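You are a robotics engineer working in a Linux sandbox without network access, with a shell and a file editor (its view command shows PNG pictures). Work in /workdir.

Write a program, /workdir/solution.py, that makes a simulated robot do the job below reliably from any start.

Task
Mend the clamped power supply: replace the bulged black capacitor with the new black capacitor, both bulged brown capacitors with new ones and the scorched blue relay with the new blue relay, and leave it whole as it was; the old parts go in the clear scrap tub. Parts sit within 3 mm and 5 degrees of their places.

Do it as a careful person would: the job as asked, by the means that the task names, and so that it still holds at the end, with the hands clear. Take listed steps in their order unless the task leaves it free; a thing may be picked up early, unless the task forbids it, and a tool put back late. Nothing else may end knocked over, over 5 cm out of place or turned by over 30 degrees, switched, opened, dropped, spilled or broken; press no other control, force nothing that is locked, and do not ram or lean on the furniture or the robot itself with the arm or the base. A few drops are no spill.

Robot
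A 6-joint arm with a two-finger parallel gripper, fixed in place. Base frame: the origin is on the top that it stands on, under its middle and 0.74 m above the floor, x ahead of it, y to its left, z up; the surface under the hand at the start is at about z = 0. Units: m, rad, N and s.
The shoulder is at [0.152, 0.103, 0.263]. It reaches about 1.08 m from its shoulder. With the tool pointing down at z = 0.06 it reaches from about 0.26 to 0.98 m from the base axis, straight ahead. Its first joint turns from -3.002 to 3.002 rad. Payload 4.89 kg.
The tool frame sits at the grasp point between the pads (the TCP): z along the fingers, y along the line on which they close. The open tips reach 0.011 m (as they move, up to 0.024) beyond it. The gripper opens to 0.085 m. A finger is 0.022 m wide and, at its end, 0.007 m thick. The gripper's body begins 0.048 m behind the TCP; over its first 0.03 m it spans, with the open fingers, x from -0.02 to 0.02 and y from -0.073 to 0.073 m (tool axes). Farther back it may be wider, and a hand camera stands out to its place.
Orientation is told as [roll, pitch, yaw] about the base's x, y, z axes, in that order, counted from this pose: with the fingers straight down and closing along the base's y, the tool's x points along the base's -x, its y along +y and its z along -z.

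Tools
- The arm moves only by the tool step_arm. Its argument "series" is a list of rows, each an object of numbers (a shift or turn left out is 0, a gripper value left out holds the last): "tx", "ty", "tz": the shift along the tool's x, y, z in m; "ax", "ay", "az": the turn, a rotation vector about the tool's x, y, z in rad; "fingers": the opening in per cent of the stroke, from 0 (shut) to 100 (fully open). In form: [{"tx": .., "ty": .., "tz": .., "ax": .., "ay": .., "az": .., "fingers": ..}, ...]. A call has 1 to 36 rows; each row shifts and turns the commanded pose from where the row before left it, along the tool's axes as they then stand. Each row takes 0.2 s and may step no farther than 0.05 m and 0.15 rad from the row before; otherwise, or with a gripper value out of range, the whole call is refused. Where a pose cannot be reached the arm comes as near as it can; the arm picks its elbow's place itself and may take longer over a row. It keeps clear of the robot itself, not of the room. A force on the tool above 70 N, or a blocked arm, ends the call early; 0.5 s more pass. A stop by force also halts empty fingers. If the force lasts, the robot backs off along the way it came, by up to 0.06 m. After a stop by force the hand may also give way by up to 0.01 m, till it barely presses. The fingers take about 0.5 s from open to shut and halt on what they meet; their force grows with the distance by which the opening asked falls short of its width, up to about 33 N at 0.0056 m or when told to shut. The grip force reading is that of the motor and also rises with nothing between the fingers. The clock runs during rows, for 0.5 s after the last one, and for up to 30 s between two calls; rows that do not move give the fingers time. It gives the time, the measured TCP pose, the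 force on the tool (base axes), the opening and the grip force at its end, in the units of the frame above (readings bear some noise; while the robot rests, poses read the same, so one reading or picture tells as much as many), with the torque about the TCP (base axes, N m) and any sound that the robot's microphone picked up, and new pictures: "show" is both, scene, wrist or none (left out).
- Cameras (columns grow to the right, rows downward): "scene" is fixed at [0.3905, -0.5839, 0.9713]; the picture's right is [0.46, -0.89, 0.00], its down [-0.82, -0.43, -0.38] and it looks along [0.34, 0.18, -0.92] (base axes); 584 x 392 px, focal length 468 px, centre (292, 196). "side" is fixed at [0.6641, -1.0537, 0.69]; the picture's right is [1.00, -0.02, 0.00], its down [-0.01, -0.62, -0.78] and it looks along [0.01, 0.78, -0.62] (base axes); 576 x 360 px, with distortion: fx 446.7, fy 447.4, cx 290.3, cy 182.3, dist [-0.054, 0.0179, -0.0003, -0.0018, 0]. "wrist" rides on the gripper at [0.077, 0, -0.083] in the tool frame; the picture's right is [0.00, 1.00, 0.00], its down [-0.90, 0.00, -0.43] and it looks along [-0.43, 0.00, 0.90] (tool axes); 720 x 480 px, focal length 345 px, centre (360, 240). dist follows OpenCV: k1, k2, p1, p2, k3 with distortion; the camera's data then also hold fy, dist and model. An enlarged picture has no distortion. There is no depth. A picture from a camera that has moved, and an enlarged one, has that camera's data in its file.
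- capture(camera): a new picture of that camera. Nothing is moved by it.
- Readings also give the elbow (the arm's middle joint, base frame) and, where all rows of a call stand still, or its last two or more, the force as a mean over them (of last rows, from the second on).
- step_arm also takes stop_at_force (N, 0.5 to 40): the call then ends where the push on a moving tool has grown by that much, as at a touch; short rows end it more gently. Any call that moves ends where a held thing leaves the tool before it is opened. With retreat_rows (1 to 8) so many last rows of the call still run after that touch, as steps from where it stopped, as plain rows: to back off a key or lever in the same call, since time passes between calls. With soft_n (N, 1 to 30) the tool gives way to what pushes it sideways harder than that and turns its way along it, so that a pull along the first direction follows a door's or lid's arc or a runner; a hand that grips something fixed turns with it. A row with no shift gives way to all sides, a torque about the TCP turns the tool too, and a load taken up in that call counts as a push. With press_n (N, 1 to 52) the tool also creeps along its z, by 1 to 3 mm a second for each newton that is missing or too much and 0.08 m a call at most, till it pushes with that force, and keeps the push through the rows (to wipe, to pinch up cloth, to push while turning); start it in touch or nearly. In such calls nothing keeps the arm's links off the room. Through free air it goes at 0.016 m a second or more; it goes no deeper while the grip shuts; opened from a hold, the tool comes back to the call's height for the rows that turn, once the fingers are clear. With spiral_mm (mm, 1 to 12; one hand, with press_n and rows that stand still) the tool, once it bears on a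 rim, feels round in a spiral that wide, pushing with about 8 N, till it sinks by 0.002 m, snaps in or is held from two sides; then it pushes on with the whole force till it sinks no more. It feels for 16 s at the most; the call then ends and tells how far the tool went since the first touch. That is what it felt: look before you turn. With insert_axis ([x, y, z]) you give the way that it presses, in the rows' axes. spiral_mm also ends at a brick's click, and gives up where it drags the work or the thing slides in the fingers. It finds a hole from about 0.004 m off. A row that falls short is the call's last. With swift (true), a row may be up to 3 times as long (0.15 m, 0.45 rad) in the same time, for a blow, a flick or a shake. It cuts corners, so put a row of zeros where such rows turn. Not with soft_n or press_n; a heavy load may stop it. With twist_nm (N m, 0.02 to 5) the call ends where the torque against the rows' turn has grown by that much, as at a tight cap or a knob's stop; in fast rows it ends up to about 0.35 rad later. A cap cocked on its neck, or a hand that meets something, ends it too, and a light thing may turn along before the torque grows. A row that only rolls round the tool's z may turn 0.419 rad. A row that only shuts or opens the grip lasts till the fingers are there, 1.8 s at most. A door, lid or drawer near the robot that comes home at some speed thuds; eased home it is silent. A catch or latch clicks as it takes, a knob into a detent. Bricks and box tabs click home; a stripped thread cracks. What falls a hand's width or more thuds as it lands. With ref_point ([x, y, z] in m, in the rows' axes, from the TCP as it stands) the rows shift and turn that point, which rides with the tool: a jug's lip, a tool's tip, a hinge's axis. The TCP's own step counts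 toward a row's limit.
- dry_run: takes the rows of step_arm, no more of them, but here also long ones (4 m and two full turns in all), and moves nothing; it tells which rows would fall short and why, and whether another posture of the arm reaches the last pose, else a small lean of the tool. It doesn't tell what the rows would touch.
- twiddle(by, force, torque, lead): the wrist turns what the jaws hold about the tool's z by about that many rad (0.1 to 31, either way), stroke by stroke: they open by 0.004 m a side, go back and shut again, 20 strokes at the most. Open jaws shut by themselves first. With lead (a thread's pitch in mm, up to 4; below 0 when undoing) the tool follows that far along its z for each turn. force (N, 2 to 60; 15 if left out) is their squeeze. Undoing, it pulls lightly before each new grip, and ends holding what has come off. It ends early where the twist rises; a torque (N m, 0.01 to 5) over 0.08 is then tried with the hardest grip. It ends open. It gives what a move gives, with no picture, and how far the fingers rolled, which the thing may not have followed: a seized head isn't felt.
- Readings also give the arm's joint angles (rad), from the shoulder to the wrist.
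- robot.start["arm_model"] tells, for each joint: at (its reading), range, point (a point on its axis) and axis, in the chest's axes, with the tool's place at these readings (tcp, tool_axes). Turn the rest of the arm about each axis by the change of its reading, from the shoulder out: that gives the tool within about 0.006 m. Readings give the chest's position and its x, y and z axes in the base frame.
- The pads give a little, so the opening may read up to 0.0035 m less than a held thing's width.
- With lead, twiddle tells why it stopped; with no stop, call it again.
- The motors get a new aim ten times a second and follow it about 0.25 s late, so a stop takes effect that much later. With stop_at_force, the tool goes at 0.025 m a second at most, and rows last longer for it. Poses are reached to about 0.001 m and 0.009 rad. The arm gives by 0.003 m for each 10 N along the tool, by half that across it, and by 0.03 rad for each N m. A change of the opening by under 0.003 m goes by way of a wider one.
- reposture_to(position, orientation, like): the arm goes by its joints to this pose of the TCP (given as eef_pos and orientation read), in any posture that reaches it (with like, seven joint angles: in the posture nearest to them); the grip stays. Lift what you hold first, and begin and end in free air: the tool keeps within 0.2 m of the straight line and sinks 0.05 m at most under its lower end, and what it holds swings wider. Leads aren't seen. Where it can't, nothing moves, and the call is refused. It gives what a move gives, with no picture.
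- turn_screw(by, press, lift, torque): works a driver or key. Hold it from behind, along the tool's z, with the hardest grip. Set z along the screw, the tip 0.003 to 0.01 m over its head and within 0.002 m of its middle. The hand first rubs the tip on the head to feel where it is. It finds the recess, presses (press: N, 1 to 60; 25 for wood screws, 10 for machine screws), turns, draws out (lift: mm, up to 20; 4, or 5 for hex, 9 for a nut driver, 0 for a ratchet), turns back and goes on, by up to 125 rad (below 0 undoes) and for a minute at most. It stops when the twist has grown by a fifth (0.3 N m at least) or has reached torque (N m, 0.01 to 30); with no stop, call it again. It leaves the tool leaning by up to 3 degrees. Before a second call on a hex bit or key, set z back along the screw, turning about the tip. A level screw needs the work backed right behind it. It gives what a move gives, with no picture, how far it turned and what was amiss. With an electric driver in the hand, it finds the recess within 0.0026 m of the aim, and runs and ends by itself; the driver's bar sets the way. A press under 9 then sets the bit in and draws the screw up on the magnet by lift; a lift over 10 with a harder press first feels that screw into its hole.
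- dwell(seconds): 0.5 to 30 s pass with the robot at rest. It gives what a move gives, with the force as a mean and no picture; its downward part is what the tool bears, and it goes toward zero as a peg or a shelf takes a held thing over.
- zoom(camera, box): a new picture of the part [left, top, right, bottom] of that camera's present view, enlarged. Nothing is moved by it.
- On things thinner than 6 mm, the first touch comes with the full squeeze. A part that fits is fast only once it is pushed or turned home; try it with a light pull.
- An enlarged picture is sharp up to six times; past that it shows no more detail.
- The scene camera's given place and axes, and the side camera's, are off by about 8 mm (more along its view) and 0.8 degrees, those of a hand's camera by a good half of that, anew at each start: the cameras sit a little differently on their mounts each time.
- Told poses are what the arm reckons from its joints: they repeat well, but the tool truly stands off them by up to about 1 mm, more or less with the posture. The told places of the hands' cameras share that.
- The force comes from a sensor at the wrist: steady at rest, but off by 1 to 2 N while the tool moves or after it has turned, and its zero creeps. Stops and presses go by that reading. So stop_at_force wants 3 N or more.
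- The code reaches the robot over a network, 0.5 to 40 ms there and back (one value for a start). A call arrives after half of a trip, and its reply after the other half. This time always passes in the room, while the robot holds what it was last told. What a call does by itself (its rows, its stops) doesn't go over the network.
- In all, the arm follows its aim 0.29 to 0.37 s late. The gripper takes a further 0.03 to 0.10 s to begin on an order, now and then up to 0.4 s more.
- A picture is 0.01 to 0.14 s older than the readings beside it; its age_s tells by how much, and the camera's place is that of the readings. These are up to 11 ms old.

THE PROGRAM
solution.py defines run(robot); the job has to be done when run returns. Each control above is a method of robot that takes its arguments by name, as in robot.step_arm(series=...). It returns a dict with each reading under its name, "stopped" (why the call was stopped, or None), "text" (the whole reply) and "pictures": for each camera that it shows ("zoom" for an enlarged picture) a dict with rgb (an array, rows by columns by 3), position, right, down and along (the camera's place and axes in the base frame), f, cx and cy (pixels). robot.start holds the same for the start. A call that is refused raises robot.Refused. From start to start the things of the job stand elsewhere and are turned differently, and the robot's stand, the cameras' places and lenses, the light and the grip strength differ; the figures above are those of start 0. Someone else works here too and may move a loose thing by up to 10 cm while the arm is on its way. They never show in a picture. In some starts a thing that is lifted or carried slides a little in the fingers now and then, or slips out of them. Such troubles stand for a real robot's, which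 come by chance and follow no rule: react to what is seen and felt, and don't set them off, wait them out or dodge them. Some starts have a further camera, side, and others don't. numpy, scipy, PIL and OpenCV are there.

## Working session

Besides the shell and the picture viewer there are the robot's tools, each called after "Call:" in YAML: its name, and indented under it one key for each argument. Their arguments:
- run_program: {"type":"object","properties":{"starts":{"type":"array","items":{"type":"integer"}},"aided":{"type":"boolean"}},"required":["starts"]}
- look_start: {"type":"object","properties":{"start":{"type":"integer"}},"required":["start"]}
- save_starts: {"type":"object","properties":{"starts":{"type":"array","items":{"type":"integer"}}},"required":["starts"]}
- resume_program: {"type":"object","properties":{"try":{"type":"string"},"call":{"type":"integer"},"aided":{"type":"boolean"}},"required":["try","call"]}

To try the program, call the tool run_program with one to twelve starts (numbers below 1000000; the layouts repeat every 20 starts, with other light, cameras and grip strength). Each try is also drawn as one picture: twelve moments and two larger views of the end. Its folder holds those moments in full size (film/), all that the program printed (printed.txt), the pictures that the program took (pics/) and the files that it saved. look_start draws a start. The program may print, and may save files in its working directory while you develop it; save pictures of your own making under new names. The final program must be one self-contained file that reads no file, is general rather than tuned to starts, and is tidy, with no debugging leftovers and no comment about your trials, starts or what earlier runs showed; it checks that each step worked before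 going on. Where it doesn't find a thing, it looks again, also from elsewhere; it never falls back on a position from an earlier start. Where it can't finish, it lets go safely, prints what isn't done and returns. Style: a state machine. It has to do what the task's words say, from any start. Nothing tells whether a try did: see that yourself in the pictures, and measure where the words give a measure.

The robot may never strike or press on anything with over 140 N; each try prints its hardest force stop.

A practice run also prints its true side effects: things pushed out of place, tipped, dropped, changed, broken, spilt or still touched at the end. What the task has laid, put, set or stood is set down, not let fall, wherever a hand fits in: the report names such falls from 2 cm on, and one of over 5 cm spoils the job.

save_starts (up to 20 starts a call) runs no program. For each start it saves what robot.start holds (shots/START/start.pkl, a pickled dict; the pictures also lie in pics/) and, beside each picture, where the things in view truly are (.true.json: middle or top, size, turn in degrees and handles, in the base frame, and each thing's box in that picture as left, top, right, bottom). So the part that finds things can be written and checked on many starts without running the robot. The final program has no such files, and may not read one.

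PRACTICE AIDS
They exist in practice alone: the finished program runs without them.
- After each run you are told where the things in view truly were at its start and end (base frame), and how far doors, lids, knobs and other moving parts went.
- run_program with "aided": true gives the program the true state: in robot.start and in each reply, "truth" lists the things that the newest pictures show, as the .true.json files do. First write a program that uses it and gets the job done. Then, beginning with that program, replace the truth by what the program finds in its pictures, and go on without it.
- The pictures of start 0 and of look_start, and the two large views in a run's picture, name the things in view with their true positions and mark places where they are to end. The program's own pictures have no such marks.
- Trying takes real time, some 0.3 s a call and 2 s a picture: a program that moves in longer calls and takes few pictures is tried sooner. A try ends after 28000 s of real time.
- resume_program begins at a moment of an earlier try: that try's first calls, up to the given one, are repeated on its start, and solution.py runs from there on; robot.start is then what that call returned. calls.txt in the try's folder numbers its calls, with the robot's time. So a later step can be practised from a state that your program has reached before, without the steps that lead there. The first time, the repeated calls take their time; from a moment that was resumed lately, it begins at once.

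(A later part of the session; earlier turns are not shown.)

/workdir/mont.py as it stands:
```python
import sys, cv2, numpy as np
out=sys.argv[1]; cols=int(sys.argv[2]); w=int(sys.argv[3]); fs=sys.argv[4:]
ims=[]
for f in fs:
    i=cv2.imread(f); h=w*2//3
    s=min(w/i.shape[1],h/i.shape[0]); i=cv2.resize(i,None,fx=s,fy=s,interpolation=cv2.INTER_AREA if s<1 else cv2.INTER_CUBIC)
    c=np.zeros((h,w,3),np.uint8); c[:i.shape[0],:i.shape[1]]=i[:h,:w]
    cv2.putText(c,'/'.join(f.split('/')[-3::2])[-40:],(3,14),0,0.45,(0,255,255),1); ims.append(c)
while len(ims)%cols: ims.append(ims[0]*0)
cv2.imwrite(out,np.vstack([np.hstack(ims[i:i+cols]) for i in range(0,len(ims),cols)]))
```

View /workdir/pics/a.png

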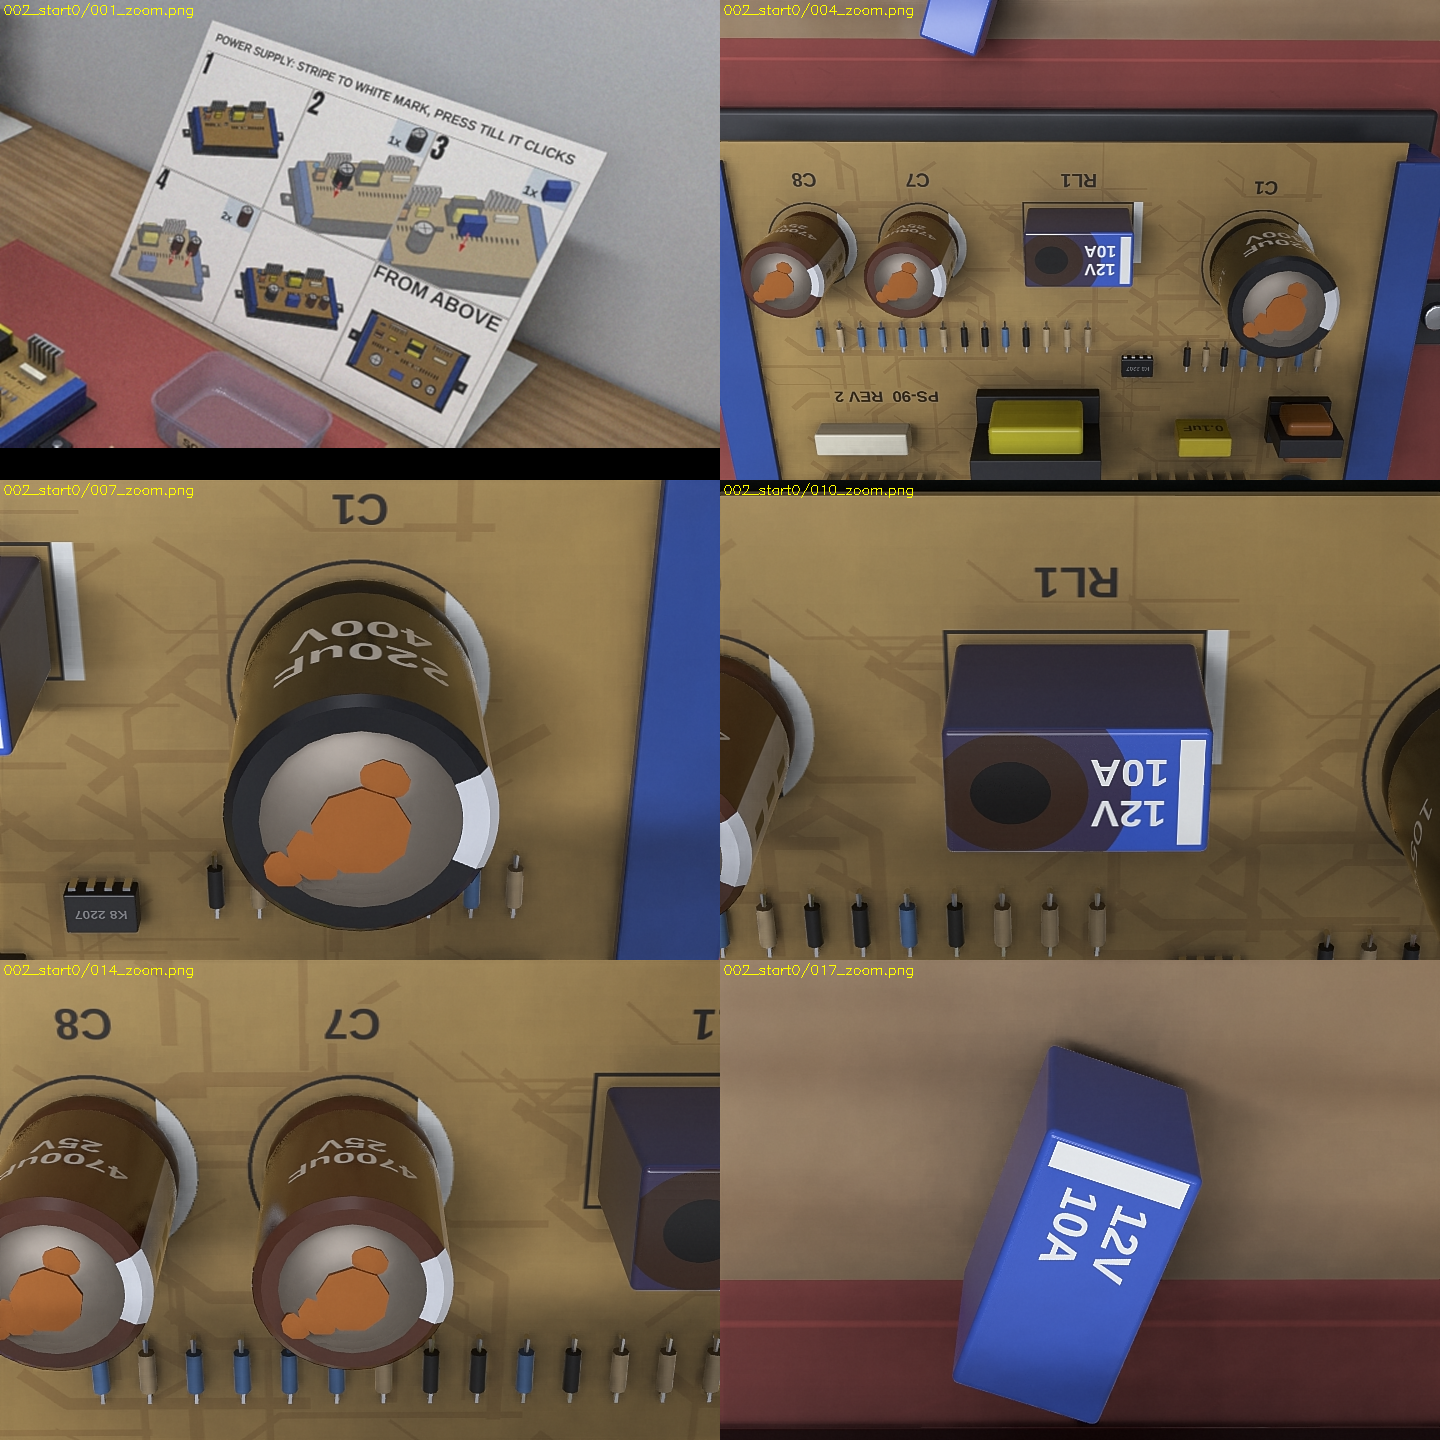

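View /workdir/pics/b.png

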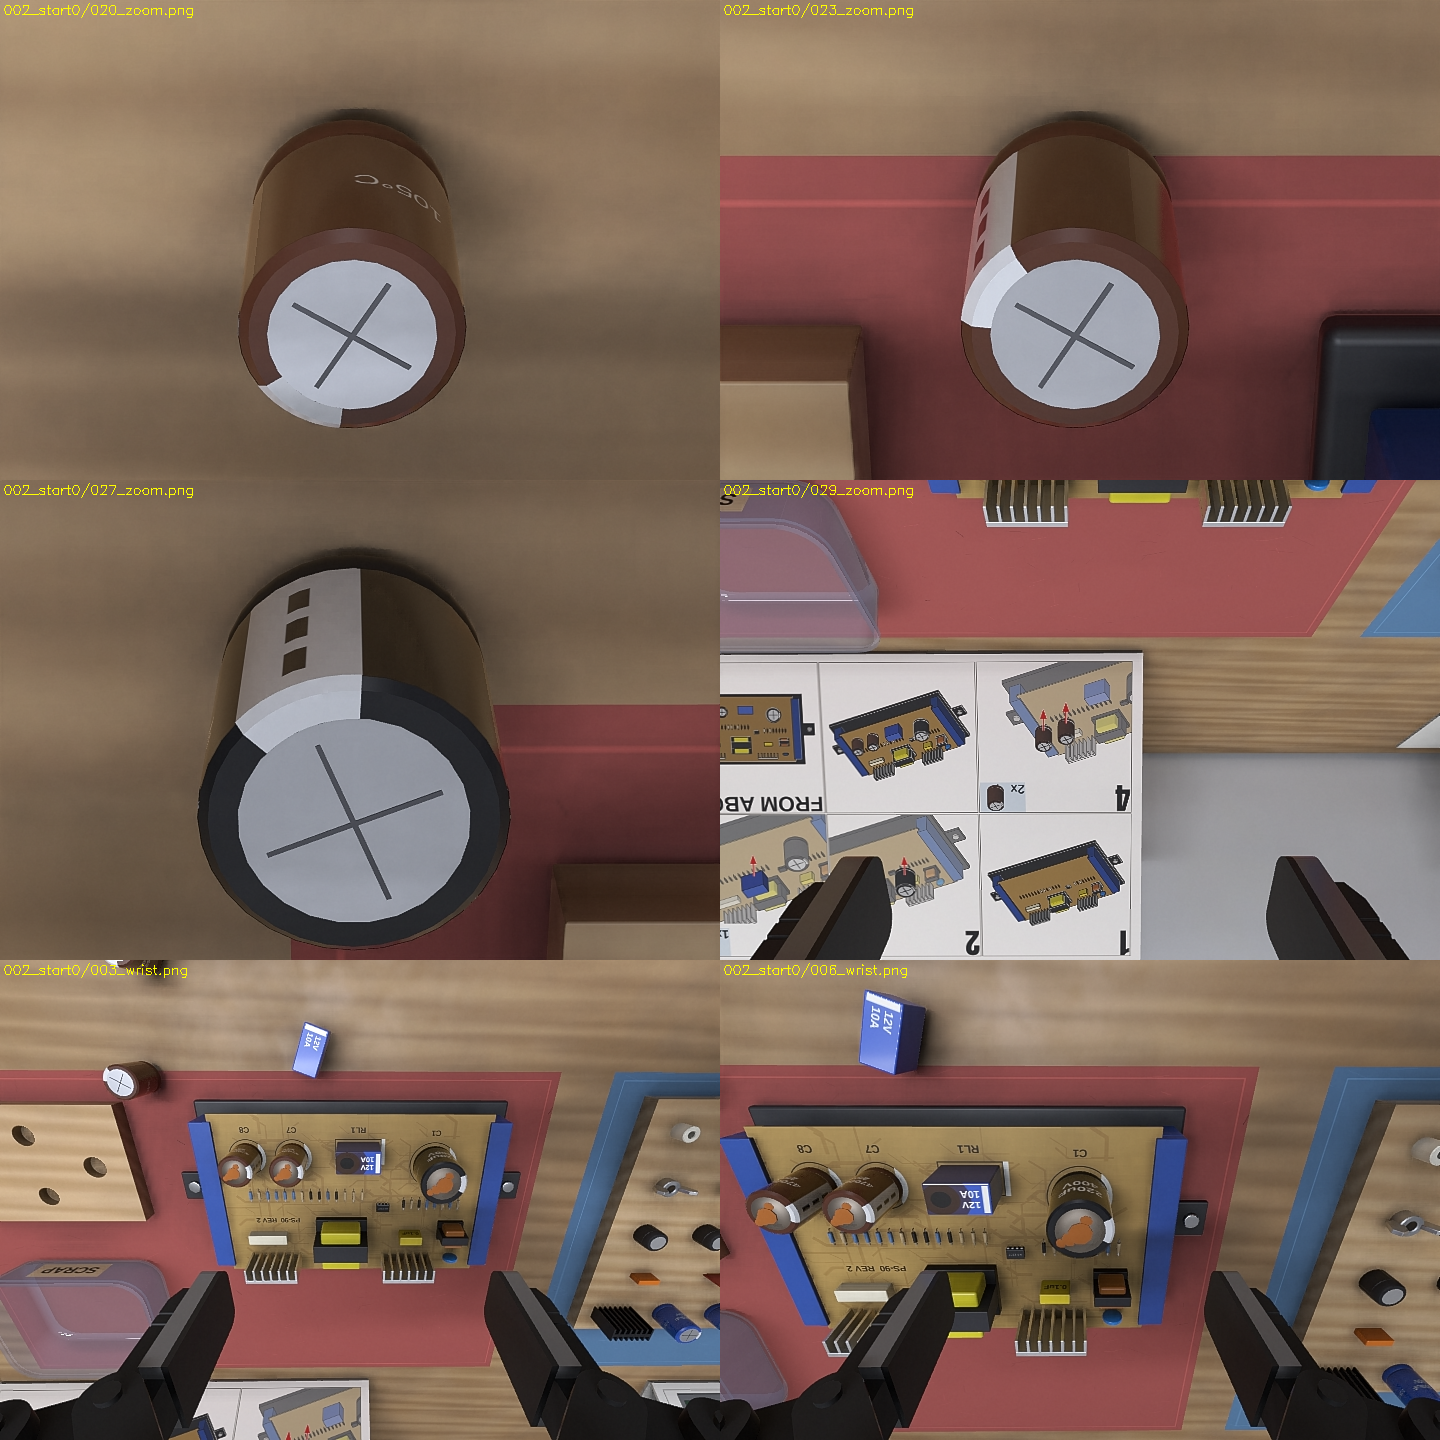

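```bash
cd /workdir; python3 - <<'E'
import pickle, json, numpy as np
for s in range(20):
    d=pickle.load(open(f'shots/{s}/start.pkl','rb'))
    seen={}
    for c in d['pictures']:
        for t in json.load(open(f'shots/{s}/pics/000_{c}.true.json'))['things']:
            seen[(t['name'],tuple(t.get('centre',t.get('top'))))]=t
    r=[t for (n,c),t in seen.items() if n=='scorched blue relay'][0]
    a=np.radians(r['yaw']); M=np.array([[np.cos(a),np.sin(a)],[-np.sin(a),np.cos(a)]])
    print(s,[(n.split()[1][:3],tuple((M@(np.array(c[:2])-r['centre'][:2])*1000).round().astype(int).tolist()),t['tilt']) for (n,c),t in seen.items() if n.startswith('new') and 'block' not in n], {c:(p['rgb'].shape[:2],p['f'],'dist' in p) for c,p in d['pictures'].items()})
E
cat > explib.py <<'E'
import numpy as np, cv2, pickle
from scipy.spatial.transform import Rotation as Rot
R0=np.diag([-1.,1,-1])
def Rz(a): return Rot.from_euler('z',a).as_matrix()
def Ry(a): return Rot.from_euler('y',a).as_matrix()
class Arm:
    def __init__(s,robot):
        s.r=robot; s.take(robot.start)
        s.T={}
        for t in robot.start.get('truth',[]): s.T.setdefault(t['name'],[]).append(t)
    def take(s,o,tag=''):
        s.o=o; s.p=np.array(o['eef_pos']); s.R=Rot.from_euler('xyz',o['orientation']).as_matrix()@R0
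        extra=[l for l in o['text'].split('\n') if not l.startswith(('time_s','eef_pos','orient','wrist_f','ft_t','gripper_w','grasp_f','joint','elbow','chest'))]
        print(tag,'t',o['time_s'],o['eef_pos'],o['orientation'],'F',o['wrist_force'],'w',o['gripper_width'],o['grasp_force'],o['stopped'],extra,[k for k in o if k not in ('time_s','eef_pos','orientation','wrist_force','ft_torque','gripper_width','grasp_force','joint angles','elbow','chest position','chest axes','text','stopped','pictures','truth')])
        return o
    def go(s,p,R=None,f=None,step=0.045,fix=0,**kw):
        p=np.array(p,float); R=s.R if R is None else R
        rv=Rot.from_matrix(s.R.T@R).as_rotvec()
        n=int(max(1,np.ceil(np.linalg.norm(p-s.p)/step),np.ceil(np.linalg.norm(rv)/0.14)))
        rows=[];Rc=s.R
        for i in range(n):
            d=Rc.T@(p-s.p)/n
            row=dict(tx=d[0],ty=d[1],tz=d[2],ax=rv[0]/n,ay=rv[1]/n,az=rv[2]/n)
            if f is not None: row['fingers']=f
            rows.append({k:float(v) for k,v in row.items()}); Rc=Rc@Rot.from_rotvec(rv/n).as_matrix()
        o=s.take(s.r.step_arm(series=rows,**kw),'go %s'%p.round(4))
        if fix: return s.go(p,R,fix=fix-1)
        return o
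    def grip(s,w): return s.take(s.r.step_arm(series=[dict(fingers=w/0.085*100)]),'grip')
    def zoom(s,P,half=60):
        P=np.array(P); c=s.p+s.R@[0.077,0,-0.083]; d=s.R.T@(P-c)
        z=d@[-0.4306,0,0.9026]; u=360+345.3*d[1]/z; v=240+345.3*(d@[-0.9026,0,-0.4306])/z
        return s.r.zoom(camera='wrist',box=[int(u-half*1.5),int(v-half),int(u+half*1.5),int(v+half)])
    def side(s,P,half=30,cam='side'):
        pic=s.r.start['pictures'][cam]; d=np.array(P)-pic['position']; z=d@pic['along']
        u=pic['cx']+pic['f']*(d@pic['right'])/z; v=pic['cy']+pic['f']*(d@pic['down'])/z
        return s.r.zoom(camera=cam,box=[int(u-half*1.5),int(v-half),int(u+half*1.5),int(v+half)])
E
cp explib.py solution.py; cat >> solution.py <<'E'
def run(robot):
    a=Arm(robot); T=a.T
    up=np.array([0,0,1.])
    R=Rz(-np.pi/4)@R0
    tub=np.array(T['tub'][0]['top'])
    for k,(name,w,new) in enumerate([('bulged black capacitor',0.03,'new black capacitor'),('bulged brown capacitor',0.022,'new brown capacitor'),('scorched blue relay',0.016,'new blue relay')]):
        t=T[name][0]; c=np.array(t['centre']); top=t['foot_top_z'][1]; g=np.array([c[0],c[1],top-0.003])
        a.go(g+0.06*up,R,f=(w+0.014)/0.085*100,fix=2)
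        a.go(g,R,stop_at_force=8,fix=1)
        a.grip(0)
        a.zoom(g,80)
        for i in range(6):
            a.take(robot.step_arm(series=[dict(tz=-0.003)]),'pull')
        a.go(g+0.06*up,R)
        a.zoom(a.p,80)
        a.side(a.p)
        d=tub+Rz(-np.pi/4)@[-0.03+0.03*k,0,0]
        a.go([d[0],d[1],0.11],R)
        a.go([d[0],d[1],0.02],R,stop_at_force=4)
        a.grip(w+0.012)
        a.go([d[0],d[1],0.11],R)
        a.go([c[0],c[1],0.11],R,f=100)
        a.zoom([c[0],c[1],0.03],45)
        t=T[new][0]; n=np.array(t['centre']); gn=np.array([n[0],n[1],t['foot_top_z'][1]-0.003])
        y=np.radians(t['yaw']); flip=0
        if abs((y+np.pi/4+np.pi)%(2*np.pi)-np.pi)>np.pi/2: flip=np.pi
        Rn=Rz(y+flip)@R0; Ri=Rz(-np.pi/4+flip)@R0
        a.go([n[0],n[1],0.11],Rn,f=(w+0.014)/0.085*100,fix=1)
        a.go(gn,Rn,stop_at_force=8,fix=1)
        a.grip(0)
        a.go([n[0],n[1],0.11],Rn)
        if flip: a.go(a.p,Rz(np.pi/2)@R0)
        a.go(g+0.05*up,Ri,fix=1)
        a.go(g+0.012*up,Ri,fix=2)
        a.zoom(a.p,80)
        for i in range(12):
            o=a.take(robot.step_arm(series=[dict(tz=0.002)]),'push')
            if o['wrist_force'][2]>35: break
        a.take(robot.step_arm(series=[dict(tz=-0.008)]),'back')
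        a.grip(w+0.014)
        a.go(g+0.06*up,Ri)
        a.zoom(c,70)
        if flip: a.go(a.p,Rz(np.pi/4)@R0)
    a.go([0.6,-0.3,0.2],Rz(np.pi/4)@R0,f=100,show='wrist')
E
```

```text
0 [('bla', (346, -58), 0), ('bro', (134, -121), 0), ('bro', (152, -47), 0), ('blu', (30, -67), 0)] {'scene': ((392, 584), 468.4, False), 'wrist': ((480, 720), 345.3, False), 'side': ((360, 576), 446.7, True)}
1 [('bla', (183, -132), 0), ('bro', (248, 80), 0), ('bro', (337, -57), 0), ('blu', (147, -68), 0)] {'scene': ((392, 584), 390.4, False), 'wrist': ((480, 720), 345.3, False), 'side': ((360, 576), 438.8, True)}
2 [('bla', (7, -74), 0), ('bro', (367, -53), 0), ('bro', (266, -64), 0), ('blu', (209, -115), 0)] {'scene': ((392, 584), 422.7, False), 'wrist': ((480, 720), 345.3, False), 'side': ((360, 576), 398.2, True)}
3 [('bla', (-26, -62), 90), ('bro', (369, 116), 0), ('bro', (163, -116), 0), ('blu', (51, -91), 0)] {'scene': ((392, 584), 507.8, False), 'wrist': ((480, 720), 345.3, False), 'side': ((360, 576), 454.1, True)}
4 [('bla', (151, -17), 0), ('bro', (388, 170), 0), ('bro', (350, -15), 0), ('blu', (245, -83), 0)] {'scene': ((392, 584), 427.4, False), 'wrist': ((480, 720), 345.3, False), 'side': ((360, 576), 452.0, True)}
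5 [('bla', (-28, -52), 0), ('bro', (76, -75), 0), ('bro', (147, -48), 0), ('blu', (244, -64), 0)] {'scene': ((392, 584), 467.9, False), 'wrist': ((480, 720), 345.3, False), 'side': ((360, 576), 454.1, True)}
6 [('bla', (88, 190), 0), ('bro', (164, -68), 0), ('bro', (360, 9), 90), ('blu', (287, -120), 0)] {'scene': ((392, 584), 485.7, False), 'wrist': ((480, 720), 345.3, False), 'side': ((360, 576), 454.1, True)}
7 [('bla', (143, 72), 90), ('bro', (104, 230), 0), ('bro', (359, -22), 0), ('blu', (106, -65), 0)] {'scene': ((392, 584), 497.5, False), 'wrist': ((480, 720), 345.3, False), 'side': ((360, 576), 389.8, True)}
8 [('bla', (-146, -60), 0), ('bro', (393, 48), 0), ('bro', (100, 145), 0), ('blu', (140, -190), 0)] {'scene': ((392, 584), 538.5, False), 'wrist': ((480, 720), 345.3, False), 'side': ((360, 576), 454.1, True)}
9 [('bla', (320, -88), 0), ('bro', (81, -82), 0), ('bro', (415, 80), 0), ('blu', (359, 32), 0)] {'scene': ((392, 584), 420.4, False), 'wrist': ((480, 720), 345.3, False), 'side': ((360, 576), 393.9, True)}
10 [('bla', (266, -96), 0), ('bro', (406, 38), 0), ('bro', (24, 126), 90), ('blu', (156, -120), 0)] {'scene': ((392, 584), 503.3, False), 'wrist': ((480, 720), 345.3, False), 'side': ((360, 576), 374.7, True)}
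11 [('bla', (363, -25), 0), ('bro', (228, -127), 0), ('bro', (202, -82), 0), ('blu', (361, 123), 0)] {'scene': ((392, 584), 379.3, False), 'wrist': ((480, 720), 345.3, False), 'side': ((360, 576), 454.1, True)}
12 [('bla', (247, -86), 0), ('bro', (105, -159), 0), ('bro', (140, -69), 0), ('blu', (141, 93), 0)] {'scene': ((392, 584), 538.5, False), 'wrist': ((480, 720), 345.3, False), 'side': ((360, 576), 454.1, True)}
13 [('bla', (440, 56), 0), ('bro', (113, -102), 0), ('bro', (359, 24), 0), ('blu', (15, 194), 0)] {'scene': ((392, 584), 416.9, False), 'wrist': ((480, 720), 345.3, False), 'side': ((360, 576), 434.9, True)}
14 [('bla', (209, 83), 90), ('bro', (163, 13), 0), ('bro', (237, -115), 0), ('blu', (386, 37), 0)] {'scene': ((392, 584), 497.4, False), 'wrist': ((480, 720), 345.3, False), 'side': ((360, 576), 449.0, True)}
15 [('bla', (-144, 2), 90), ('bro', (108, -100), 0), ('bro', (360, -21), 0), ('blu', (170, -70), 0)] {'scene': ((392, 584), 436.3, False), 'wrist': ((480, 720), 345.3, False), 'side': ((360, 576), 454.1, True)}
16 [('bla', (129, -96), 0), ('bro', (74, -129), 0), ('bro', (278, -108), 0), ('blu', (414, 114), 0)] {'scene': ((392, 584), 538.5, False), 'wrist': ((480, 720), 345.3, False), 'side': ((360, 576), 385.2, True)}
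17 [('bla', (107, 165), 0), ('bro', (453, 138), 0), ('bro', (127, -117), 0), ('blu', (177, -71), 0)] {'scene': ((392, 584), 463.1, False), 'wrist': ((480, 720), 345.3, False), 'side': ((360, 576), 454.1, True)}
18 [('bla', (-40, -65), 90), ('bro', (146, -136), 0), ('bro', (356, -8), 0), ('blu', (252, -103), 0)] {'scene': ((392, 584), 374.2, False), 'wrist': ((480, 720), 345.3, False), 'side': ((360, 576), 431.6, True)}
19 [('bla', (339, -79), 0), ('bro', (147, -45), 0), ('bro', (112, -108), 0), ('blu', (286, -81), 0)] {'scene': ((392, 584), 384.2, False), 'wrist': ((480, 720), 345.3, False), 'side': ((360, 576), 454.1, True)}
```

Call:
run_program:
  starts: [0]
  aided: true

```text
start 0: the program crashed; ended at 60 s after 51 calls; force stops 0; side effects: none; picture: runs/003_start0/film.png
truly, at the start (base frame, m): new black capacitor middle [0.761, -0.571, 0.021], turned 67.0 degrees; new brown capacitor middle [0.566, -0.465, 0.018], turned -167.0 degrees; new brown capacitor middle [0.631, -0.426, 0.018], turned 104.0 degrees; new blue relay middle [0.531, -0.354, 0.015], turned 25.0 degrees; bulged black capacitor middle [0.525, -0.239, 0.045], turned -45.0 degrees; bulged brown capacitor middle [0.593, -0.315, 0.042], turned -45.0 degrees; bulged brown capacitor middle [0.616, -0.338, 0.042], turned -45.0 degrees; scorched blue relay middle [0.557, -0.285, 0.04], turned -45.0 degrees; tub top [0.849, -0.346, 0.004], turned -45.0 degrees; white spacer middle [0.377, -0.123, 0.02], turned -45.0 degrees; wing nut middle [0.404, -0.086, 0.023], turned -45.0 degrees; black knob middle [0.436, -0.054, 0.022], turned -45.0 degrees; white spacer middle [0.35, -0.095, 0.02], turned -45.0 degrees; orange blade fuse middle [0.459, -0.013, 0.017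], turned -45.0 degrees; black heat sink middle [0.5, 0.009, 0.026], turned -45.0 degrees; brass thumb nut middle [0.368, -0.049, 0.021], turned -45.0 degrees
truly, at the end (base frame, m): new black capacitor middle [0.589, -0.342, 0.051], turned -40.0 degrees; new brown capacitor middle [0.566, -0.465, 0.018], turned -167.0 degrees; new brown capacitor middle [0.631, -0.426, 0.018], turned 104.0 degrees; new blue relay middle [0.531, -0.354, 0.015], turned 25.0 degrees; bulged black capacitor middle [0.827, -0.324, 0.025], turned -45.0 degrees; bulged brown capacitor middle [0.593, -0.315, 0.042], turned -45.0 degrees; bulged brown capacitor middle [0.616, -0.338, 0.042], turned -45.0 degrees; scorched blue relay middle [0.557, -0.285, 0.04], turned -45.0 degrees; tub top [0.849, -0.346, 0.004], turned -45.0 degrees; new parts block middle [0.746, -0.449, 0.007], turned -45.0 degrees; clear scrap tub middle [0.849, -0.346, 0.023], turned -45.0 degrees; white spacer middle [0.377, -0.123, 0.02], turned -45.0 degrees; wing nut middle [0.404, -0.086, 0.023], turned -45.0 degrees; black knob middle [0.436, -0.054, 0.022], turned -45.0 degrees; white spacer middle [0.35, -0.095, 0.02], turned -45.0 degrees; orange blade fuse middle [0.459, -0.013, 0.017], turned -45.0 degrees
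 -0.3438, 0.083] [-0.026, -0.002, 2.426] F [-1.4, 0.5, 2.6] w 0.03 32.5 None [] ["joints allow a turn about the tool's z of"]
push t 52.2 [0.5894, -0.3437, 0.083] [-0.026, -0.002, 2.426] F [-4.7, 0.7, 7.3] w 0.03 32.6 None [] ["joints allow a turn about the tool's z of"]
push t 53.1 [0.5893, -0.3437, 0.0829] [-0.029, 0.002, 2.426] F [-2.4, 0.2, 11.0] w 0.03 33.1 None [] ["joints allow a turn about the tool's z of"]
push t 54.0 [0.5892, -0.3439, 0.0828] [-0.032, 0.002, 2.426] F [-4.1, 0.5, 15.6] w 0.03 32.5 None [] ["joints allow a turn about the tool's z of"]
push t 54.9 [0.5893, -0.3438, 0.0827] [-0.033, 0.002, 2.426] F [-7.7, 0.6, 20.9] w 0.03 32.8 None [] ["joints allow a turn about the tool's z of"]
push t 55.8 [0.5892, -0.3439, 0.0826] [-0.036, 0.003, 2.426] F [-6.7, 1.7, 24.8] w 0.03 33.1 None [] ["joints allow a turn about the tool's z of"]
push t 56.7 [0.5893, -0.344, 0.0826] [-0.038, 0.002, 2.428] F [-10.5, 1.6, 30.1] w 0.03 32.7 None [] ["joints allow a turn about the tool's z of"]
back t 57.6 [0.5892, -0.3438, 0.0828] [-0.03, 0.002, 2.426] F [-2.8, -0.1, 11.4] w 0.03 33.1 None [] ["joints allow a turn about the tool's z of"]
grip t 59.6 [0.5891, -0.3437, 0.0828] [-0.032, 0.002, 2.426] F [-0.6, 0.2, -0.8] w 0.0446 0.0 None ['mean force: [-0.73, 0.25, -0.66]'] ['mean force', "joints allow a turn about the tool's z of"]
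go [ 0.525 -0.239  0.122] t 60.5 [0.5773, -0.3274, 0.0869] [-0.023, 0.0, 2.426] F [-0.5, 0.1, -1.3] w 0.0446 0.1 None ['out of reach, approached as far as the arm can: row 1 (row 1: joint 6 at its end (1 is at the shoulder); short by 0.022 m and 0.035 rad)'] ['out of reach, approached as far as the arm can', "joints allow a turn about the tool's z of"]
Traceback (most recent call last):
  File "solution.py", line 79, in run
    a.zoom(c,70)
    ~~~~~~^^^^^^
  File "solution.py", line 33, in zoom
    return s.r.zoom(camera='wrist',box=[int(u-half*1.5),int(v-half),int(u+half*1.5),int(v+half)])
           ~~~~~~~~^^^^^^^^^^^^^^^^^^^^^^^^^^^^^^^^^^^^^^^^^^^^^^^^^^^^^^^^^^^^^^^^^^^^^^^^^^^^^^
Refused: 499 is not a number from 0 to 480
```

```bash
cd /workdir; cut -c1-230 runs/003_start0/printed.txt | sed 's/\["joints allow.*//' | head -42; ls runs/003_start0/pics; python3 mont.py pics/a.png 2 720 $(ls runs/003_start0/pics/*zoom*.png | head -4)
```

```text
 t 0.0 [0.5342, -0.2453, 0.3525] [-0.002, 0.0, 0.0] F [0.0, 0.0, 0.0] w 0.0851 0.1 None [] ['arm_model']
go [ 0.525 -0.239  0.122] t 2.0 [0.5246, -0.2388, 0.1226] [0.002, -0.002, -0.784] F [0.8, 1.3, -1.7] w 0.0436 0.0 None [] 
go [ 0.525 -0.239  0.122] t 2.9 [0.5246, -0.2391, 0.1211] [0.0, -0.002, -0.782] F [0.7, 0.8, -1.5] w 0.0436 0.1 None [] 
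go [ 0.525 -0.239  0.122] t 3.8 [0.5246, -0.2388, 0.1223] [0.003, 0.007, -0.791] F [0.6, 0.9, -1.6] w 0.0436 0.1 None [] 
go [ 0.525 -0.239  0.062] t 6.9 [0.5254, -0.2392, 0.0624] [0.0, -0.002, -0.782] F [-0.3, -0.2, 0.1] w 0.0436 0.1 None [] 
go [ 0.525 -0.239  0.062] t 7.8 [0.5253, -0.2391, 0.0623] [0.0, 0.0, -0.782] F [0.1, -0.2, 0.1] w 0.0436 0.1 None [] 
grip t 9.6 [0.5252, -0.2393, 0.0625] [-0.005, 0.0, -0.787] F [0.1, -0.4, 0.0] w 0.03 32.4 None ['mean force: [-0.04, -0.34, 0.22]'] ['mean force', "joints allow a turn about the tool's z of"]
pull t 10.5 [0.5251, -0.2393, 0.0625] [-0.005, 0.0, -0.787] F [0.8, -0.8, -5.9] w 0.03 32.9 None [] 
pull t 11.4 [0.5252, -0.2392, 0.0679] [-0.005, 0.0, -0.787] F [-0.5, -0.3, -1.4] w 0.03 32.6 None ['heard: pop'] 
pull t 12.3 [0.5253, -0.2393, 0.0708] [-0.005, 0.0, -0.787] F [-0.4, -0.4, -1.8] w 0.03 32.3 None [] 
pull t 13.2 [0.5255, -0.2394, 0.0736] [-0.005, 0.0, -0.787] F [-0.1, -0.2, -1.5] w 0.03 33.6 None [] 
pull t 14.2 [0.5252, -0.2392, 0.0766] [-0.005, 0.0, -0.787] F [-0.4, 0.0, -1.4] w 0.03 32.7 None [] 
pull t 15.1 [0.5254, -0.2393, 0.0796] [-0.005, 0.0, -0.787] F [0.2, -0.2, -1.5] w 0.03 33.1 None [] 
go [ 0.525 -0.239  0.122] t 15.9 [0.5253, -0.2388, 0.1222] [-0.002, 0.002, -0.787] F [0.0, -0.2, -1.4] w 0.03 32.4 None [] 
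go [ 0.8278 -0.3248  0.11  ] t 18.2 [0.8276, -0.3241, 0.1112] [0.0, 0.0, -0.787] F [-0.8, 0.2, -0.3] w 0.03 33.2 None [] 
go [ 0.8278 -0.3248  0.02  ] t 22.0 [0.8278, -0.3248, 0.0421] [-0.002, 0.0, -0.787] F [0.6, -0.9, 0.9] w 0.03 32.5 stopped in row 3: the force on the tool changed by as much as was asked; the commanded pose now lies on the row's l
grip t 23.1 [0.8278, -0.3247, 0.0421] [-0.002, 0.0, -0.787] F [0.4, -0.4, 0.3] w 0.0422 0.1 None ['mean force: [0.63, -0.35, 0.35]'] ['mean force', "joints allow a turn about the tool's z of"]
go [ 0.8278 -0.3248  0.11  ] t 24.2 [0.8273, -0.3255, 0.1102] [0.005, -0.004, -0.78] F [0.6, -0.5, -0.7] w 0.0422 0.1 None [] 
go [ 0.525 -0.239  0.11 ] t 26.3 [0.5249, -0.2382, 0.11] [0.007, -0.004, -0.789] F [1.0, -0.5, -0.3] w 0.0851 0.1 None [] 
go [ 0.761 -0.571  0.11 ] t 29.1 [0.7618, -0.5711, 0.1084] [-0.01, -0.005, -1.965] F [1.1, 1.3, -2.2] w 0.0446 0.1 None [] 
go [ 0.761 -0.571  0.11 ] t 30.0 [0.7613, -0.5711, 0.1097] [0.003, -0.002, -1.974] F [1.8, 0.6, -2.2] w 0.0446 0.1 None [] 
go [ 0.761 -0.571  0.038] t 33.6 [0.761, -0.5705, 0.0387] [-0.004, 0.003, -1.974] F [-0.4, -0.1, 0.4] w 0.0446 0.1 None [] 
go [ 0.761 -0.571  0.038] t 34.5 [0.7608, -0.5706, 0.0376] [0.004, -0.001, -1.974] F [-0.4, -0.3, -0.1] w 0.0446 0.0 None [] 
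grip t 35.6 [0.7609, -0.5706, 0.0376] [0.004, -0.001, -1.974] F [0.1, 0.2, 0.1] w 0.03 32.7 None ['mean force: [-0.23, 0.02, 0.07]'] ['mean force', "joints allow a turn about the tool's z of"]
go [ 0.761 -0.571  0.11 ] t 36.7 [0.7616, -0.5713, 0.1099] [0.0, 0.002, -1.974] F [-0.9, 0.3, -1.2] w 0.03 32.6 None [] 
go [ 0.7616 -0.5713  0.1099] t 40.4 [0.7601, -0.5722, 0.1096] [-0.003, 0.001, 2.391] F [-0.3, 0.4, -0.7] w 0.03 32.5 None ['out of reach, approached as far as the arm can: row 15 (row 15: joint 6 at its end (1 is at the shoulder);
go [ 0.525 -0.239  0.112] t 41.7 [0.7002, -0.4904, 0.1115] [-0.005, 0.0, 2.399] F [0.0, -0.2, -0.7] w 0.03 32.7 None ['out of reach, approached as far as the arm can: row 3 (row 3: joint 6 at its end (1 is at the shoulder); short 
go [ 0.525 -0.239  0.112] t 42.8 [0.6547, -0.4289, 0.1107] [-0.012, 0.002, 2.409] F [-0.5, 0.4, -0.9] w 0.03 32.3 None ['out of reach, approached as far as the arm can: row 2 (row 2: joint 6 at its end (1 is at the shoulder); shor
go [ 0.525 -0.239  0.074] t 43.9 [0.6259, -0.391, 0.1031] [-0.012, 0.0, 2.417] F [0.1, 0.4, -1.0] w 0.03 32.8 None ['out of reach, approached as far as the arm can: row 2 (row 2: joint 6 at its end (1 is at the shoulder); short by
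go [ 0.525 -0.239  0.074] t 45.0 [0.6036, -0.3619, 0.0971] [-0.021, 0.004, 2.417] F [-0.4, -0.3, -1.0] w 0.03 32.9 None ['out of reach, approached as far as the arm can: row 2 (row 2: joint 6 at its end (1 is at the shoulder); sho
go [ 0.525 -0.239  0.074] t 45.9 [0.5895, -0.3433, 0.0935] [-0.023, 0.002, 2.426] F [-0.1, 0.0, -0.8] w 0.03 33.1 None ['out of reach, approached as far as the arm can: row 1 (row 1: joint 6 at its end (1 is at the shoulder); shor
push t 46.8 [0.5891, -0.3437, 0.0914] [-0.025, -0.002, 2.424] F [-0.6, -0.1, -1.0] w 0.03 32.8 None [] 
push t 47.7 [0.5893, -0.3438, 0.0895] [-0.025, -0.002, 2.424] F [-0.4, 0.1, -0.7] w 0.03 33.0 None [] 
push t 48.6 [0.5892, -0.3436, 0.0875] [-0.025, -0.002, 2.424] F [-0.6, -0.1, -0.5] w 0.03 32.8 None [] 
push t 49.5 [0.5892, -0.3438, 0.0857] [-0.025, -0.002, 2.424] F [-0.5, 0.1, -0.3] w 0.03 32.9 None [] 
push t 50.4 [0.5891, -0.3437, 0.0831] [-0.025, -0.002, 2.424] F [-0.9, 0.3, -0.2] w 0.03 32.9 None [] 
push t 51.3 [0.5891, -0.3438, 0.083] [-0.026, -0.002, 2.426] F [-1.4, 0.5, 2.6] w 0.03 32.5 None [] 
push t 52.2 [0.5894, -0.3437, 0.083] [-0.026, -0.002, 2.426] F [-4.7, 0.7, 7.3] w 0.03 32.6 None [] 
push t 53.1 [0.5893, -0.3437, 0.0829] [-0.029, 0.002, 2.426] F [-2.4, 0.2, 11.0] w 0.03 33.1 None [] 
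push t 54.0 [0.5892, -0.3439, 0.0828] [-0.032, 0.002, 2.426] F [-4.1, 0.5, 15.6] w 0.03 32.5 None [] 
push t 54.9 [0.5893, -0.3438, 0.0827] [-0.033, 0.002, 2.426] F [-7.7, 0.6, 20.9] w 0.03 32.8 None [] 
push t 55.8 [0.5892, -0.3439, 0.0826] [-0.036, 0.003, 2.426] F [-6.7, 1.7, 24.8] w 0.03 33.1 None [] 
000_scene.json
000_scene.png
000_side.json
000_side.png
000_wrist.json
000_wrist.png
008_zoom.json
008_zoom.png
017_zoom.json
017_zoom.png
018_zoom.json
018_zoom.png
026_zoom.json
026_zoom.png
042_zoom.json
042_zoom.png
```

View /workdir/pics/a.png

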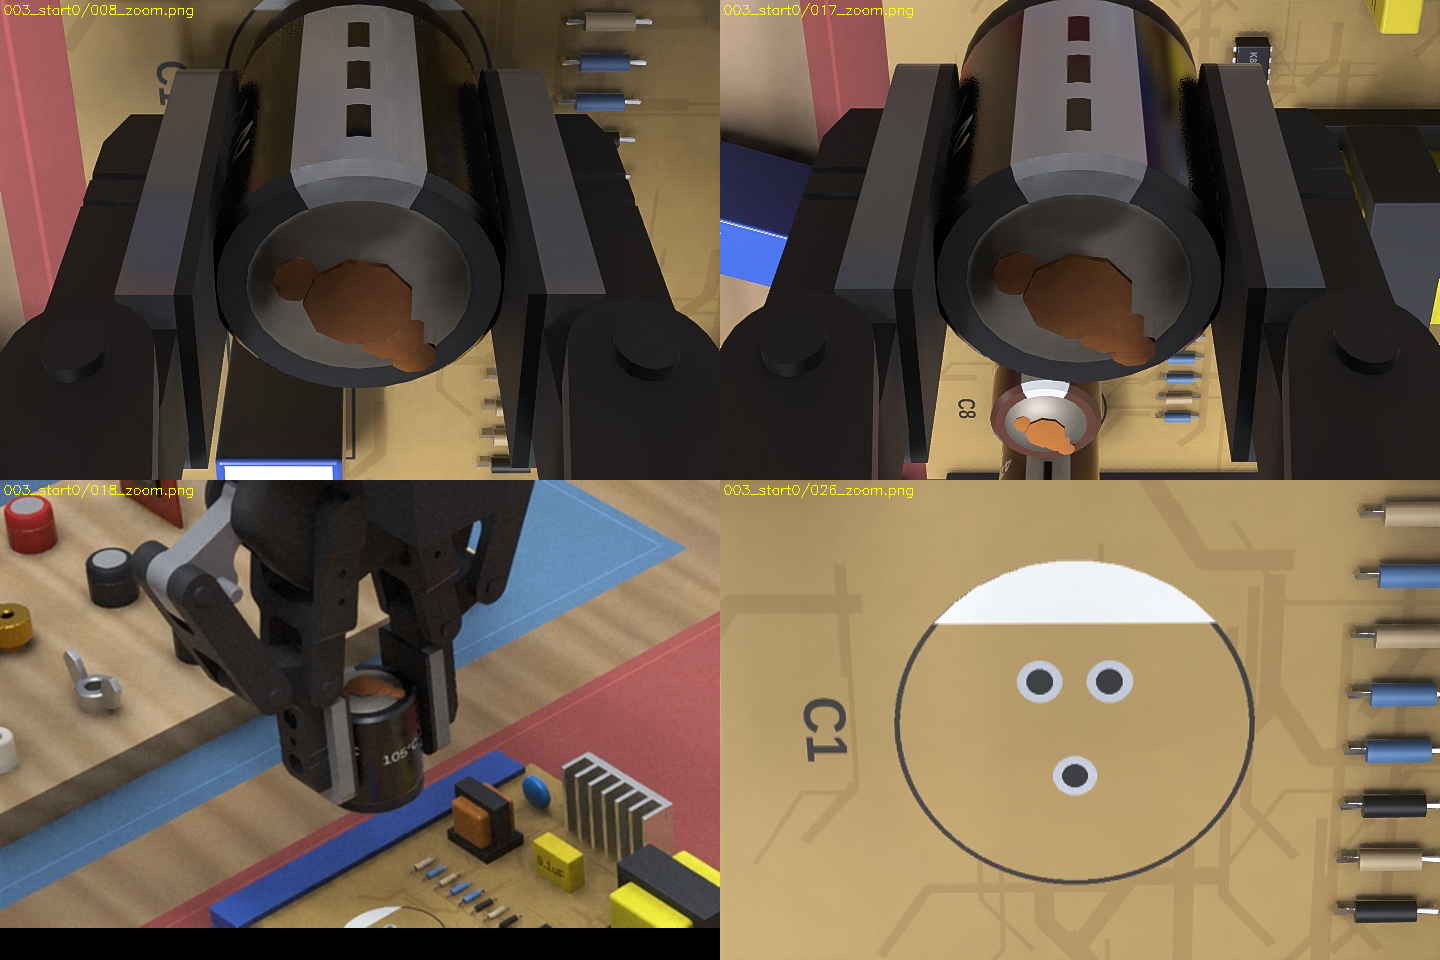

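```bash
cd /workdir; python3 - <<'E'
import pickle
for s in range(20):
    d=pickle.load(open(f'shots/{s}/start.pkl','rb')); print(s,d['joint angles'], d['arm_model']['point'][0], d['arm_model']['range'][0])
E
grep -m1 "stopped in row" runs/003_start0/printed.txt
cp explib.py solution.py; cat >> solution.py <<'E'
def run(robot):
    a=Arm(robot); T=a.T
    up=np.array([0,0,1.])
    R=Rz(-np.pi/4)@R0; B=Rz(-np.pi/4)
    for k,(name,w) in enumerate([('bulged brown capacitor',0.022),('scorched blue relay',0.016),('bulged black capacitor',0.03)]):
        t=T[name][0]; c=np.array(t['centre']); top=t['foot_top_z'][1]; g=np.array([c[0],c[1],top-0.001])
        a.go(g+0.06*up,R,f=(w+0.014)/0.085*100,fix=1)
        a.go(g,R,stop_at_force=8,fix=1)
        a.grip(0)
        def rel(d,az=0,n=1,**kw):
            d=a.R.T@np.array(d,float)/n
            return a.take(robot.step_arm(series=[dict(tx=d[0],ty=d[1],tz=d[2],az=az/n)]*n,**kw),'rel')
        rel([0,0,0.012],n=4)
        a.side(a.p,20)
        for off,ang in [((0,0),0),((0.001,0),0),((0,0.002),0),((0.003,0),0),((0,0),0.1),((0,0),0.2)]:
            print('TEST',name,off,ang)
            o=B@[off[0],off[1],0]
            rel(o,ang)
            for i in range(5):
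                r=rel([0,0,-0.004])
            rel([0,0,0.02],n=4)
            rel(-o,-ang)
        rel([0,0,-0.02],n=5)
        rel([0,0,0.008])
        a.grip(w+0.014)
        a.go(g+0.06*up,R)
E
```

```text
0 [-0.731, 0.084, 0.0, 1.724, 1.808, 1.571, -0.731] [0.06, 0.0, 0.0] [-2.96706, 2.96706]
1 [-0.515, 0.237, 0.0, 1.772, 2.009, 1.571, -0.515] [0.06, 0.0, 0.0] [-2.96706, 2.96706]
2 [-0.365, -0.073, 0.0, 1.897, 1.824, 1.571, -0.367] [0.06, 0.0, 0.0] [-2.96706, 2.96706]
3 [-1.112, 0.021, 0.0, 1.883, 1.906, 1.571, -1.114] [0.06, 0.0, 0.0] [-2.96706, 2.96706]
4 [-1.091, -0.105, 0.0, 1.885, 1.78, 1.571, -1.089] [0.06, 0.0, 0.0] [-2.96706, 2.96706]
5 [-1.222, 0.005, 0.0, 1.885, 1.894, 1.573, -1.223] [0.06, 0.0, 0.0] [-2.96706, 2.96706]
6 [0.054, 0.017, 0.0, 2.011, 2.03, 1.571, 0.056] [0.06, 0.0, 0.0] [-2.96706, 2.96706]
7 [-1.183, 0.04, 0.0, 1.834, 1.874, 1.571, -1.185] [0.06, 0.0, 0.0] [-2.96706, 2.96706]
8 [-0.834, -0.208, 0.0, 2.192, 1.986, 1.573, -0.836] [0.06, 0.0, 0.0] [-2.96706, 2.96706]
9 [-0.757, -0.136, 0.0, 1.897, 1.763, 1.573, -0.757] [0.06, 0.0, 0.0] [-2.96706, 2.96706]
10 [-1.016, -0.286, 0.0, 2.08, 1.798, 1.571, -1.019] [0.06, 0.0, 0.0] [-2.96706, 2.96706]
11 [-0.805, 0.147, 0.0, 1.658, 1.805, 1.571, -0.805] [0.06, 0.0, 0.0] [-2.96706, 2.96706]
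12 [-1.571, 0.009, 0.0, 1.955, 1.963, 1.571, -1.571] [0.06, 0.0, 0.0] [-2.96706, 2.96706]
13 [-0.787, -0.216, 0.0, 2.054, 1.838, 1.573, -0.787] [0.06, 0.0, 0.0] [-2.96706, 2.96706]
14 [-0.337, -0.077, 0.0, 2.073, 1.997, 1.571, -0.337] [0.06, 0.0, 0.0] [-2.96706, 2.96706]
15 [-1.199, 0.246, 0.0, 1.597, 1.843, 1.571, -1.201] [0.06, 0.0, 0.0] [-2.96706, 2.96706]
16 [-0.984, 0.241, 0.0, 1.77, 2.011, 1.571, -0.984] [0.06, 0.0, 0.0] [-2.96706, 2.96706]
17 [0.002, 0.19, 0.0, 1.655, 1.845, 1.571, 0.002] [0.06, 0.0, 0.0] [-2.96706, 2.96706]
18 [-0.644, -0.209, 0.0, 2.026, 1.815, 1.569, -0.641] [0.06, 0.0, 0.0] [-2.96706, 2.96706]
19 [-1.56, 0.127, 0.0, 1.874, 2.005, 1.573, -1.569] [0.06, 0.0, 0.0] [-2.96706, 2.96706]
go [ 0.8278 -0.3248  0.02  ] t 22.0 [0.8278, -0.3248, 0.0421] [-0.002, 0.0, -0.787] F [0.6, -0.9, 0.9] w 0.03 32.5 stopped in row 3: the force on the tool changed by as much as was asked; the commanded pose now lies on the row's line, as far along as the tool got ["stopped in row 3: the force on the tool changed by as much as was asked; the commanded pose now lies on the row's line, as far along as the tool got"] ["joints allow a turn about the tool's z of", 'stopped in row 3']
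```

Call:
run_program:
  starts: [20]
  aided: true

```text
start 20: the program ran to its end; ended at 179 s after 177 calls; force stops 0; side effects: none; picture: runs/004_start20/film.png
truly, at the start (base frame, m): new black capacitor middle [0.761, -0.572, 0.021], turned 67.0 degrees; new brown capacitor middle [0.566, -0.465, 0.018], turned -167.0 degrees; new brown capacitor middle [0.63, -0.427, 0.018], turned 104.0 degrees; new blue relay middle [0.531, -0.354, 0.015], turned 25.0 degrees; bulged black capacitor middle [0.525, -0.239, 0.045], turned -45.0 degrees; bulged brown capacitor middle [0.593, -0.315, 0.042], turned -45.0 degrees; bulged brown capacitor middle [0.616, -0.339, 0.042], turned -45.0 degrees; scorched blue relay middle [0.556, -0.285, 0.04], turned -45.0 degrees; tub top [0.849, -0.346, 0.004], turned -45.0 degrees; white spacer middle [0.377, -0.123, 0.02], turned -45.0 degrees; wing nut middle [0.404, -0.086, 0.023], turned -45.0 degrees; black knob middle [0.436, -0.054, 0.022], turned -45.0 degrees; brass thumb nut middle [0.368, -0.049, 0.021], turned -45.0 degrees; orange blade fuse middle [0.459, -0.013, 0.017], turned -45.0 degrees; black knob middle [0.4, -0.018, 0.022], turned -45.0 degrees; black heat sink middle [0.5, 0.009, 0.026], turned -45.0 degrees
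truly, at the end (base frame, m): new black capacitor middle [0.761, -0.572, 0.021], turned 67.0 degrees; new brown capacitor middle [0.566, -0.465, 0.018], turned -167.0 degrees; new brown capacitor middle [0.63, -0.427, 0.018], turned 104.0 degrees; new blue relay middle [0.531, -0.354, 0.015], turned 25.0 degrees; bulged black capacitor middle [0.53, -0.232, 0.05], turned -42.0 degrees; bulged brown capacitor middle [0.594, -0.316, 0.048], turned -36.0 degrees; bulged brown capacitor middle [0.616, -0.339, 0.042], turned -45.0 degrees; scorched blue relay middle [0.557, -0.285, 0.041], turned -45.0 degrees; tub top [0.849, -0.346, 0.004], turned -45.0 degrees; white spacer middle [0.377, -0.123, 0.02], turned -45.0 degrees; wing nut middle [0.404, -0.086, 0.023], turned -45.0 degrees; black knob middle [0.436, -0.054, 0.022], turned -45.0 degrees; brass thumb nut middle [0.368, -0.049, 0.021], turned -45.0 degrees; black heat sink middle [0.5, 0.009, 0.026], turned -45.0 degrees; black knob middle [0.4, -0.018, 0.022], turned -45.0 degrees; small parts block middle [0.4, -0.018, 0.01], turned -45.0 degrees
e [] ["joints allow a turn about the tool's z of"]
rel t 163.1 [0.525, -0.239, 0.0644] [-0.001, 0.002, -0.885] F [-2.5, 2.3, 12.9] w 0.03 24.5 None [] ["joints allow a turn about the tool's z of"]
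rel t 164.0 [0.526, -0.2407, 0.0618] [-0.004, -0.005, -0.881] F [-0.8, -1.0, 15.7] w 0.03 25.0 None [] ["joints allow a turn about the tool's z of"]
rel t 165.5 [0.5251, -0.2394, 0.0754] [-0.001, 0.0, -0.887] F [-0.3, 0.2, -0.4] w 0.03 24.3 None [] ["joints allow a turn about the tool's z of"]
rel t 166.4 [0.5251, -0.2395, 0.0753] [-0.002, 0.0, -0.786] F [-0.2, 0.0, -0.2] w 0.03 24.9 None [] ["joints allow a turn about the tool's z of"]
TEST bulged black capacitor (0, 0) 0.2
rel t 167.2 [0.5251, -0.2395, 0.075] [-0.002, 0.0, -0.986] F [-0.2, -0.7, -0.5] w 0.03 24.9 None [] ["joints allow a turn about the tool's z of"]
rel t 168.1 [0.525, -0.2397, 0.0715] [-0.002, 0.0, -0.986] F [0.2, -0.6, 0.1] w 0.03 25.3 None [] ["joints allow a turn about the tool's z of"]
rel t 169.0 [0.5247, -0.2398, 0.0672] [-0.002, 0.0, -0.986] F [0.0, -0.6, -0.2] w 0.03 24.9 None [] ["joints allow a turn about the tool's z of"]
rel t 169.9 [0.525, -0.2399, 0.0639] [-0.002, 0.0, -0.986] F [0.0, -0.4, 1.6] w 0.03 24.9 None [] ["joints allow a turn about the tool's z of"]
rel t 170.8 [0.525, -0.24, 0.0638] [-0.002, 0.0, -0.986] F [-1.9, 1.4, 10.9] w 0.03 24.7 None [] ["joints allow a turn about the tool's z of"]
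rel t 171.7 [0.5254, -0.2398, 0.0637] [-0.004, -0.002, -0.984] F [-4.0, 1.6, 20.7] w 0.03 24.8 None [] ["joints allow a turn about the tool's z of"]
rel t 173.1 [0.5241, -0.2394, 0.0751] [-0.002, 0.0, -0.986] F [-0.3, -0.5, -0.6] w 0.03 24.6 None [] ["joints allow a turn about the tool's z of"]
rel t 174.0 [0.5241, -0.2395, 0.075] [-0.002, 0.0, -0.787] F [0.3, 0.2, -0.5] w 0.03 24.7 None [] ["joints allow a turn about the tool's z of"]
rel t 175.7 [0.5247, -0.2399, 0.0637] [-0.002, 0.0, -0.789] F [-4.3, 3.1, 19.8] w 0.03 24.8 None [] ["joints allow a turn about the tool's z of"]
rel t 176.6 [0.5252, -0.2398, 0.0638] [-0.005, -0.004, -0.789] F [-0.5, -2.3, 0.8] w 0.03 24.8 None [] ["joints allow a turn about the tool's z of"]
grip t 177.7 [0.5244, -0.2387, 0.0639] [0.002, 0.003, -0.789] F [-0.3, 0.0, 0.4] w 0.0443 0.1 None ['mean force: [-0.15, -0.22, 0.39]'] ['mean force', "joints allow a turn about the tool's z of"]
go [ 0.525 -0.239  0.124] t 178.7 [0.5251, -0.239, 0.1237] [0.002, 0.003, -0.789] F [-0.2, 0.5, -0.2] w 0.0443 0.2 None [] ["joints allow a turn about the tool's z of"]
```

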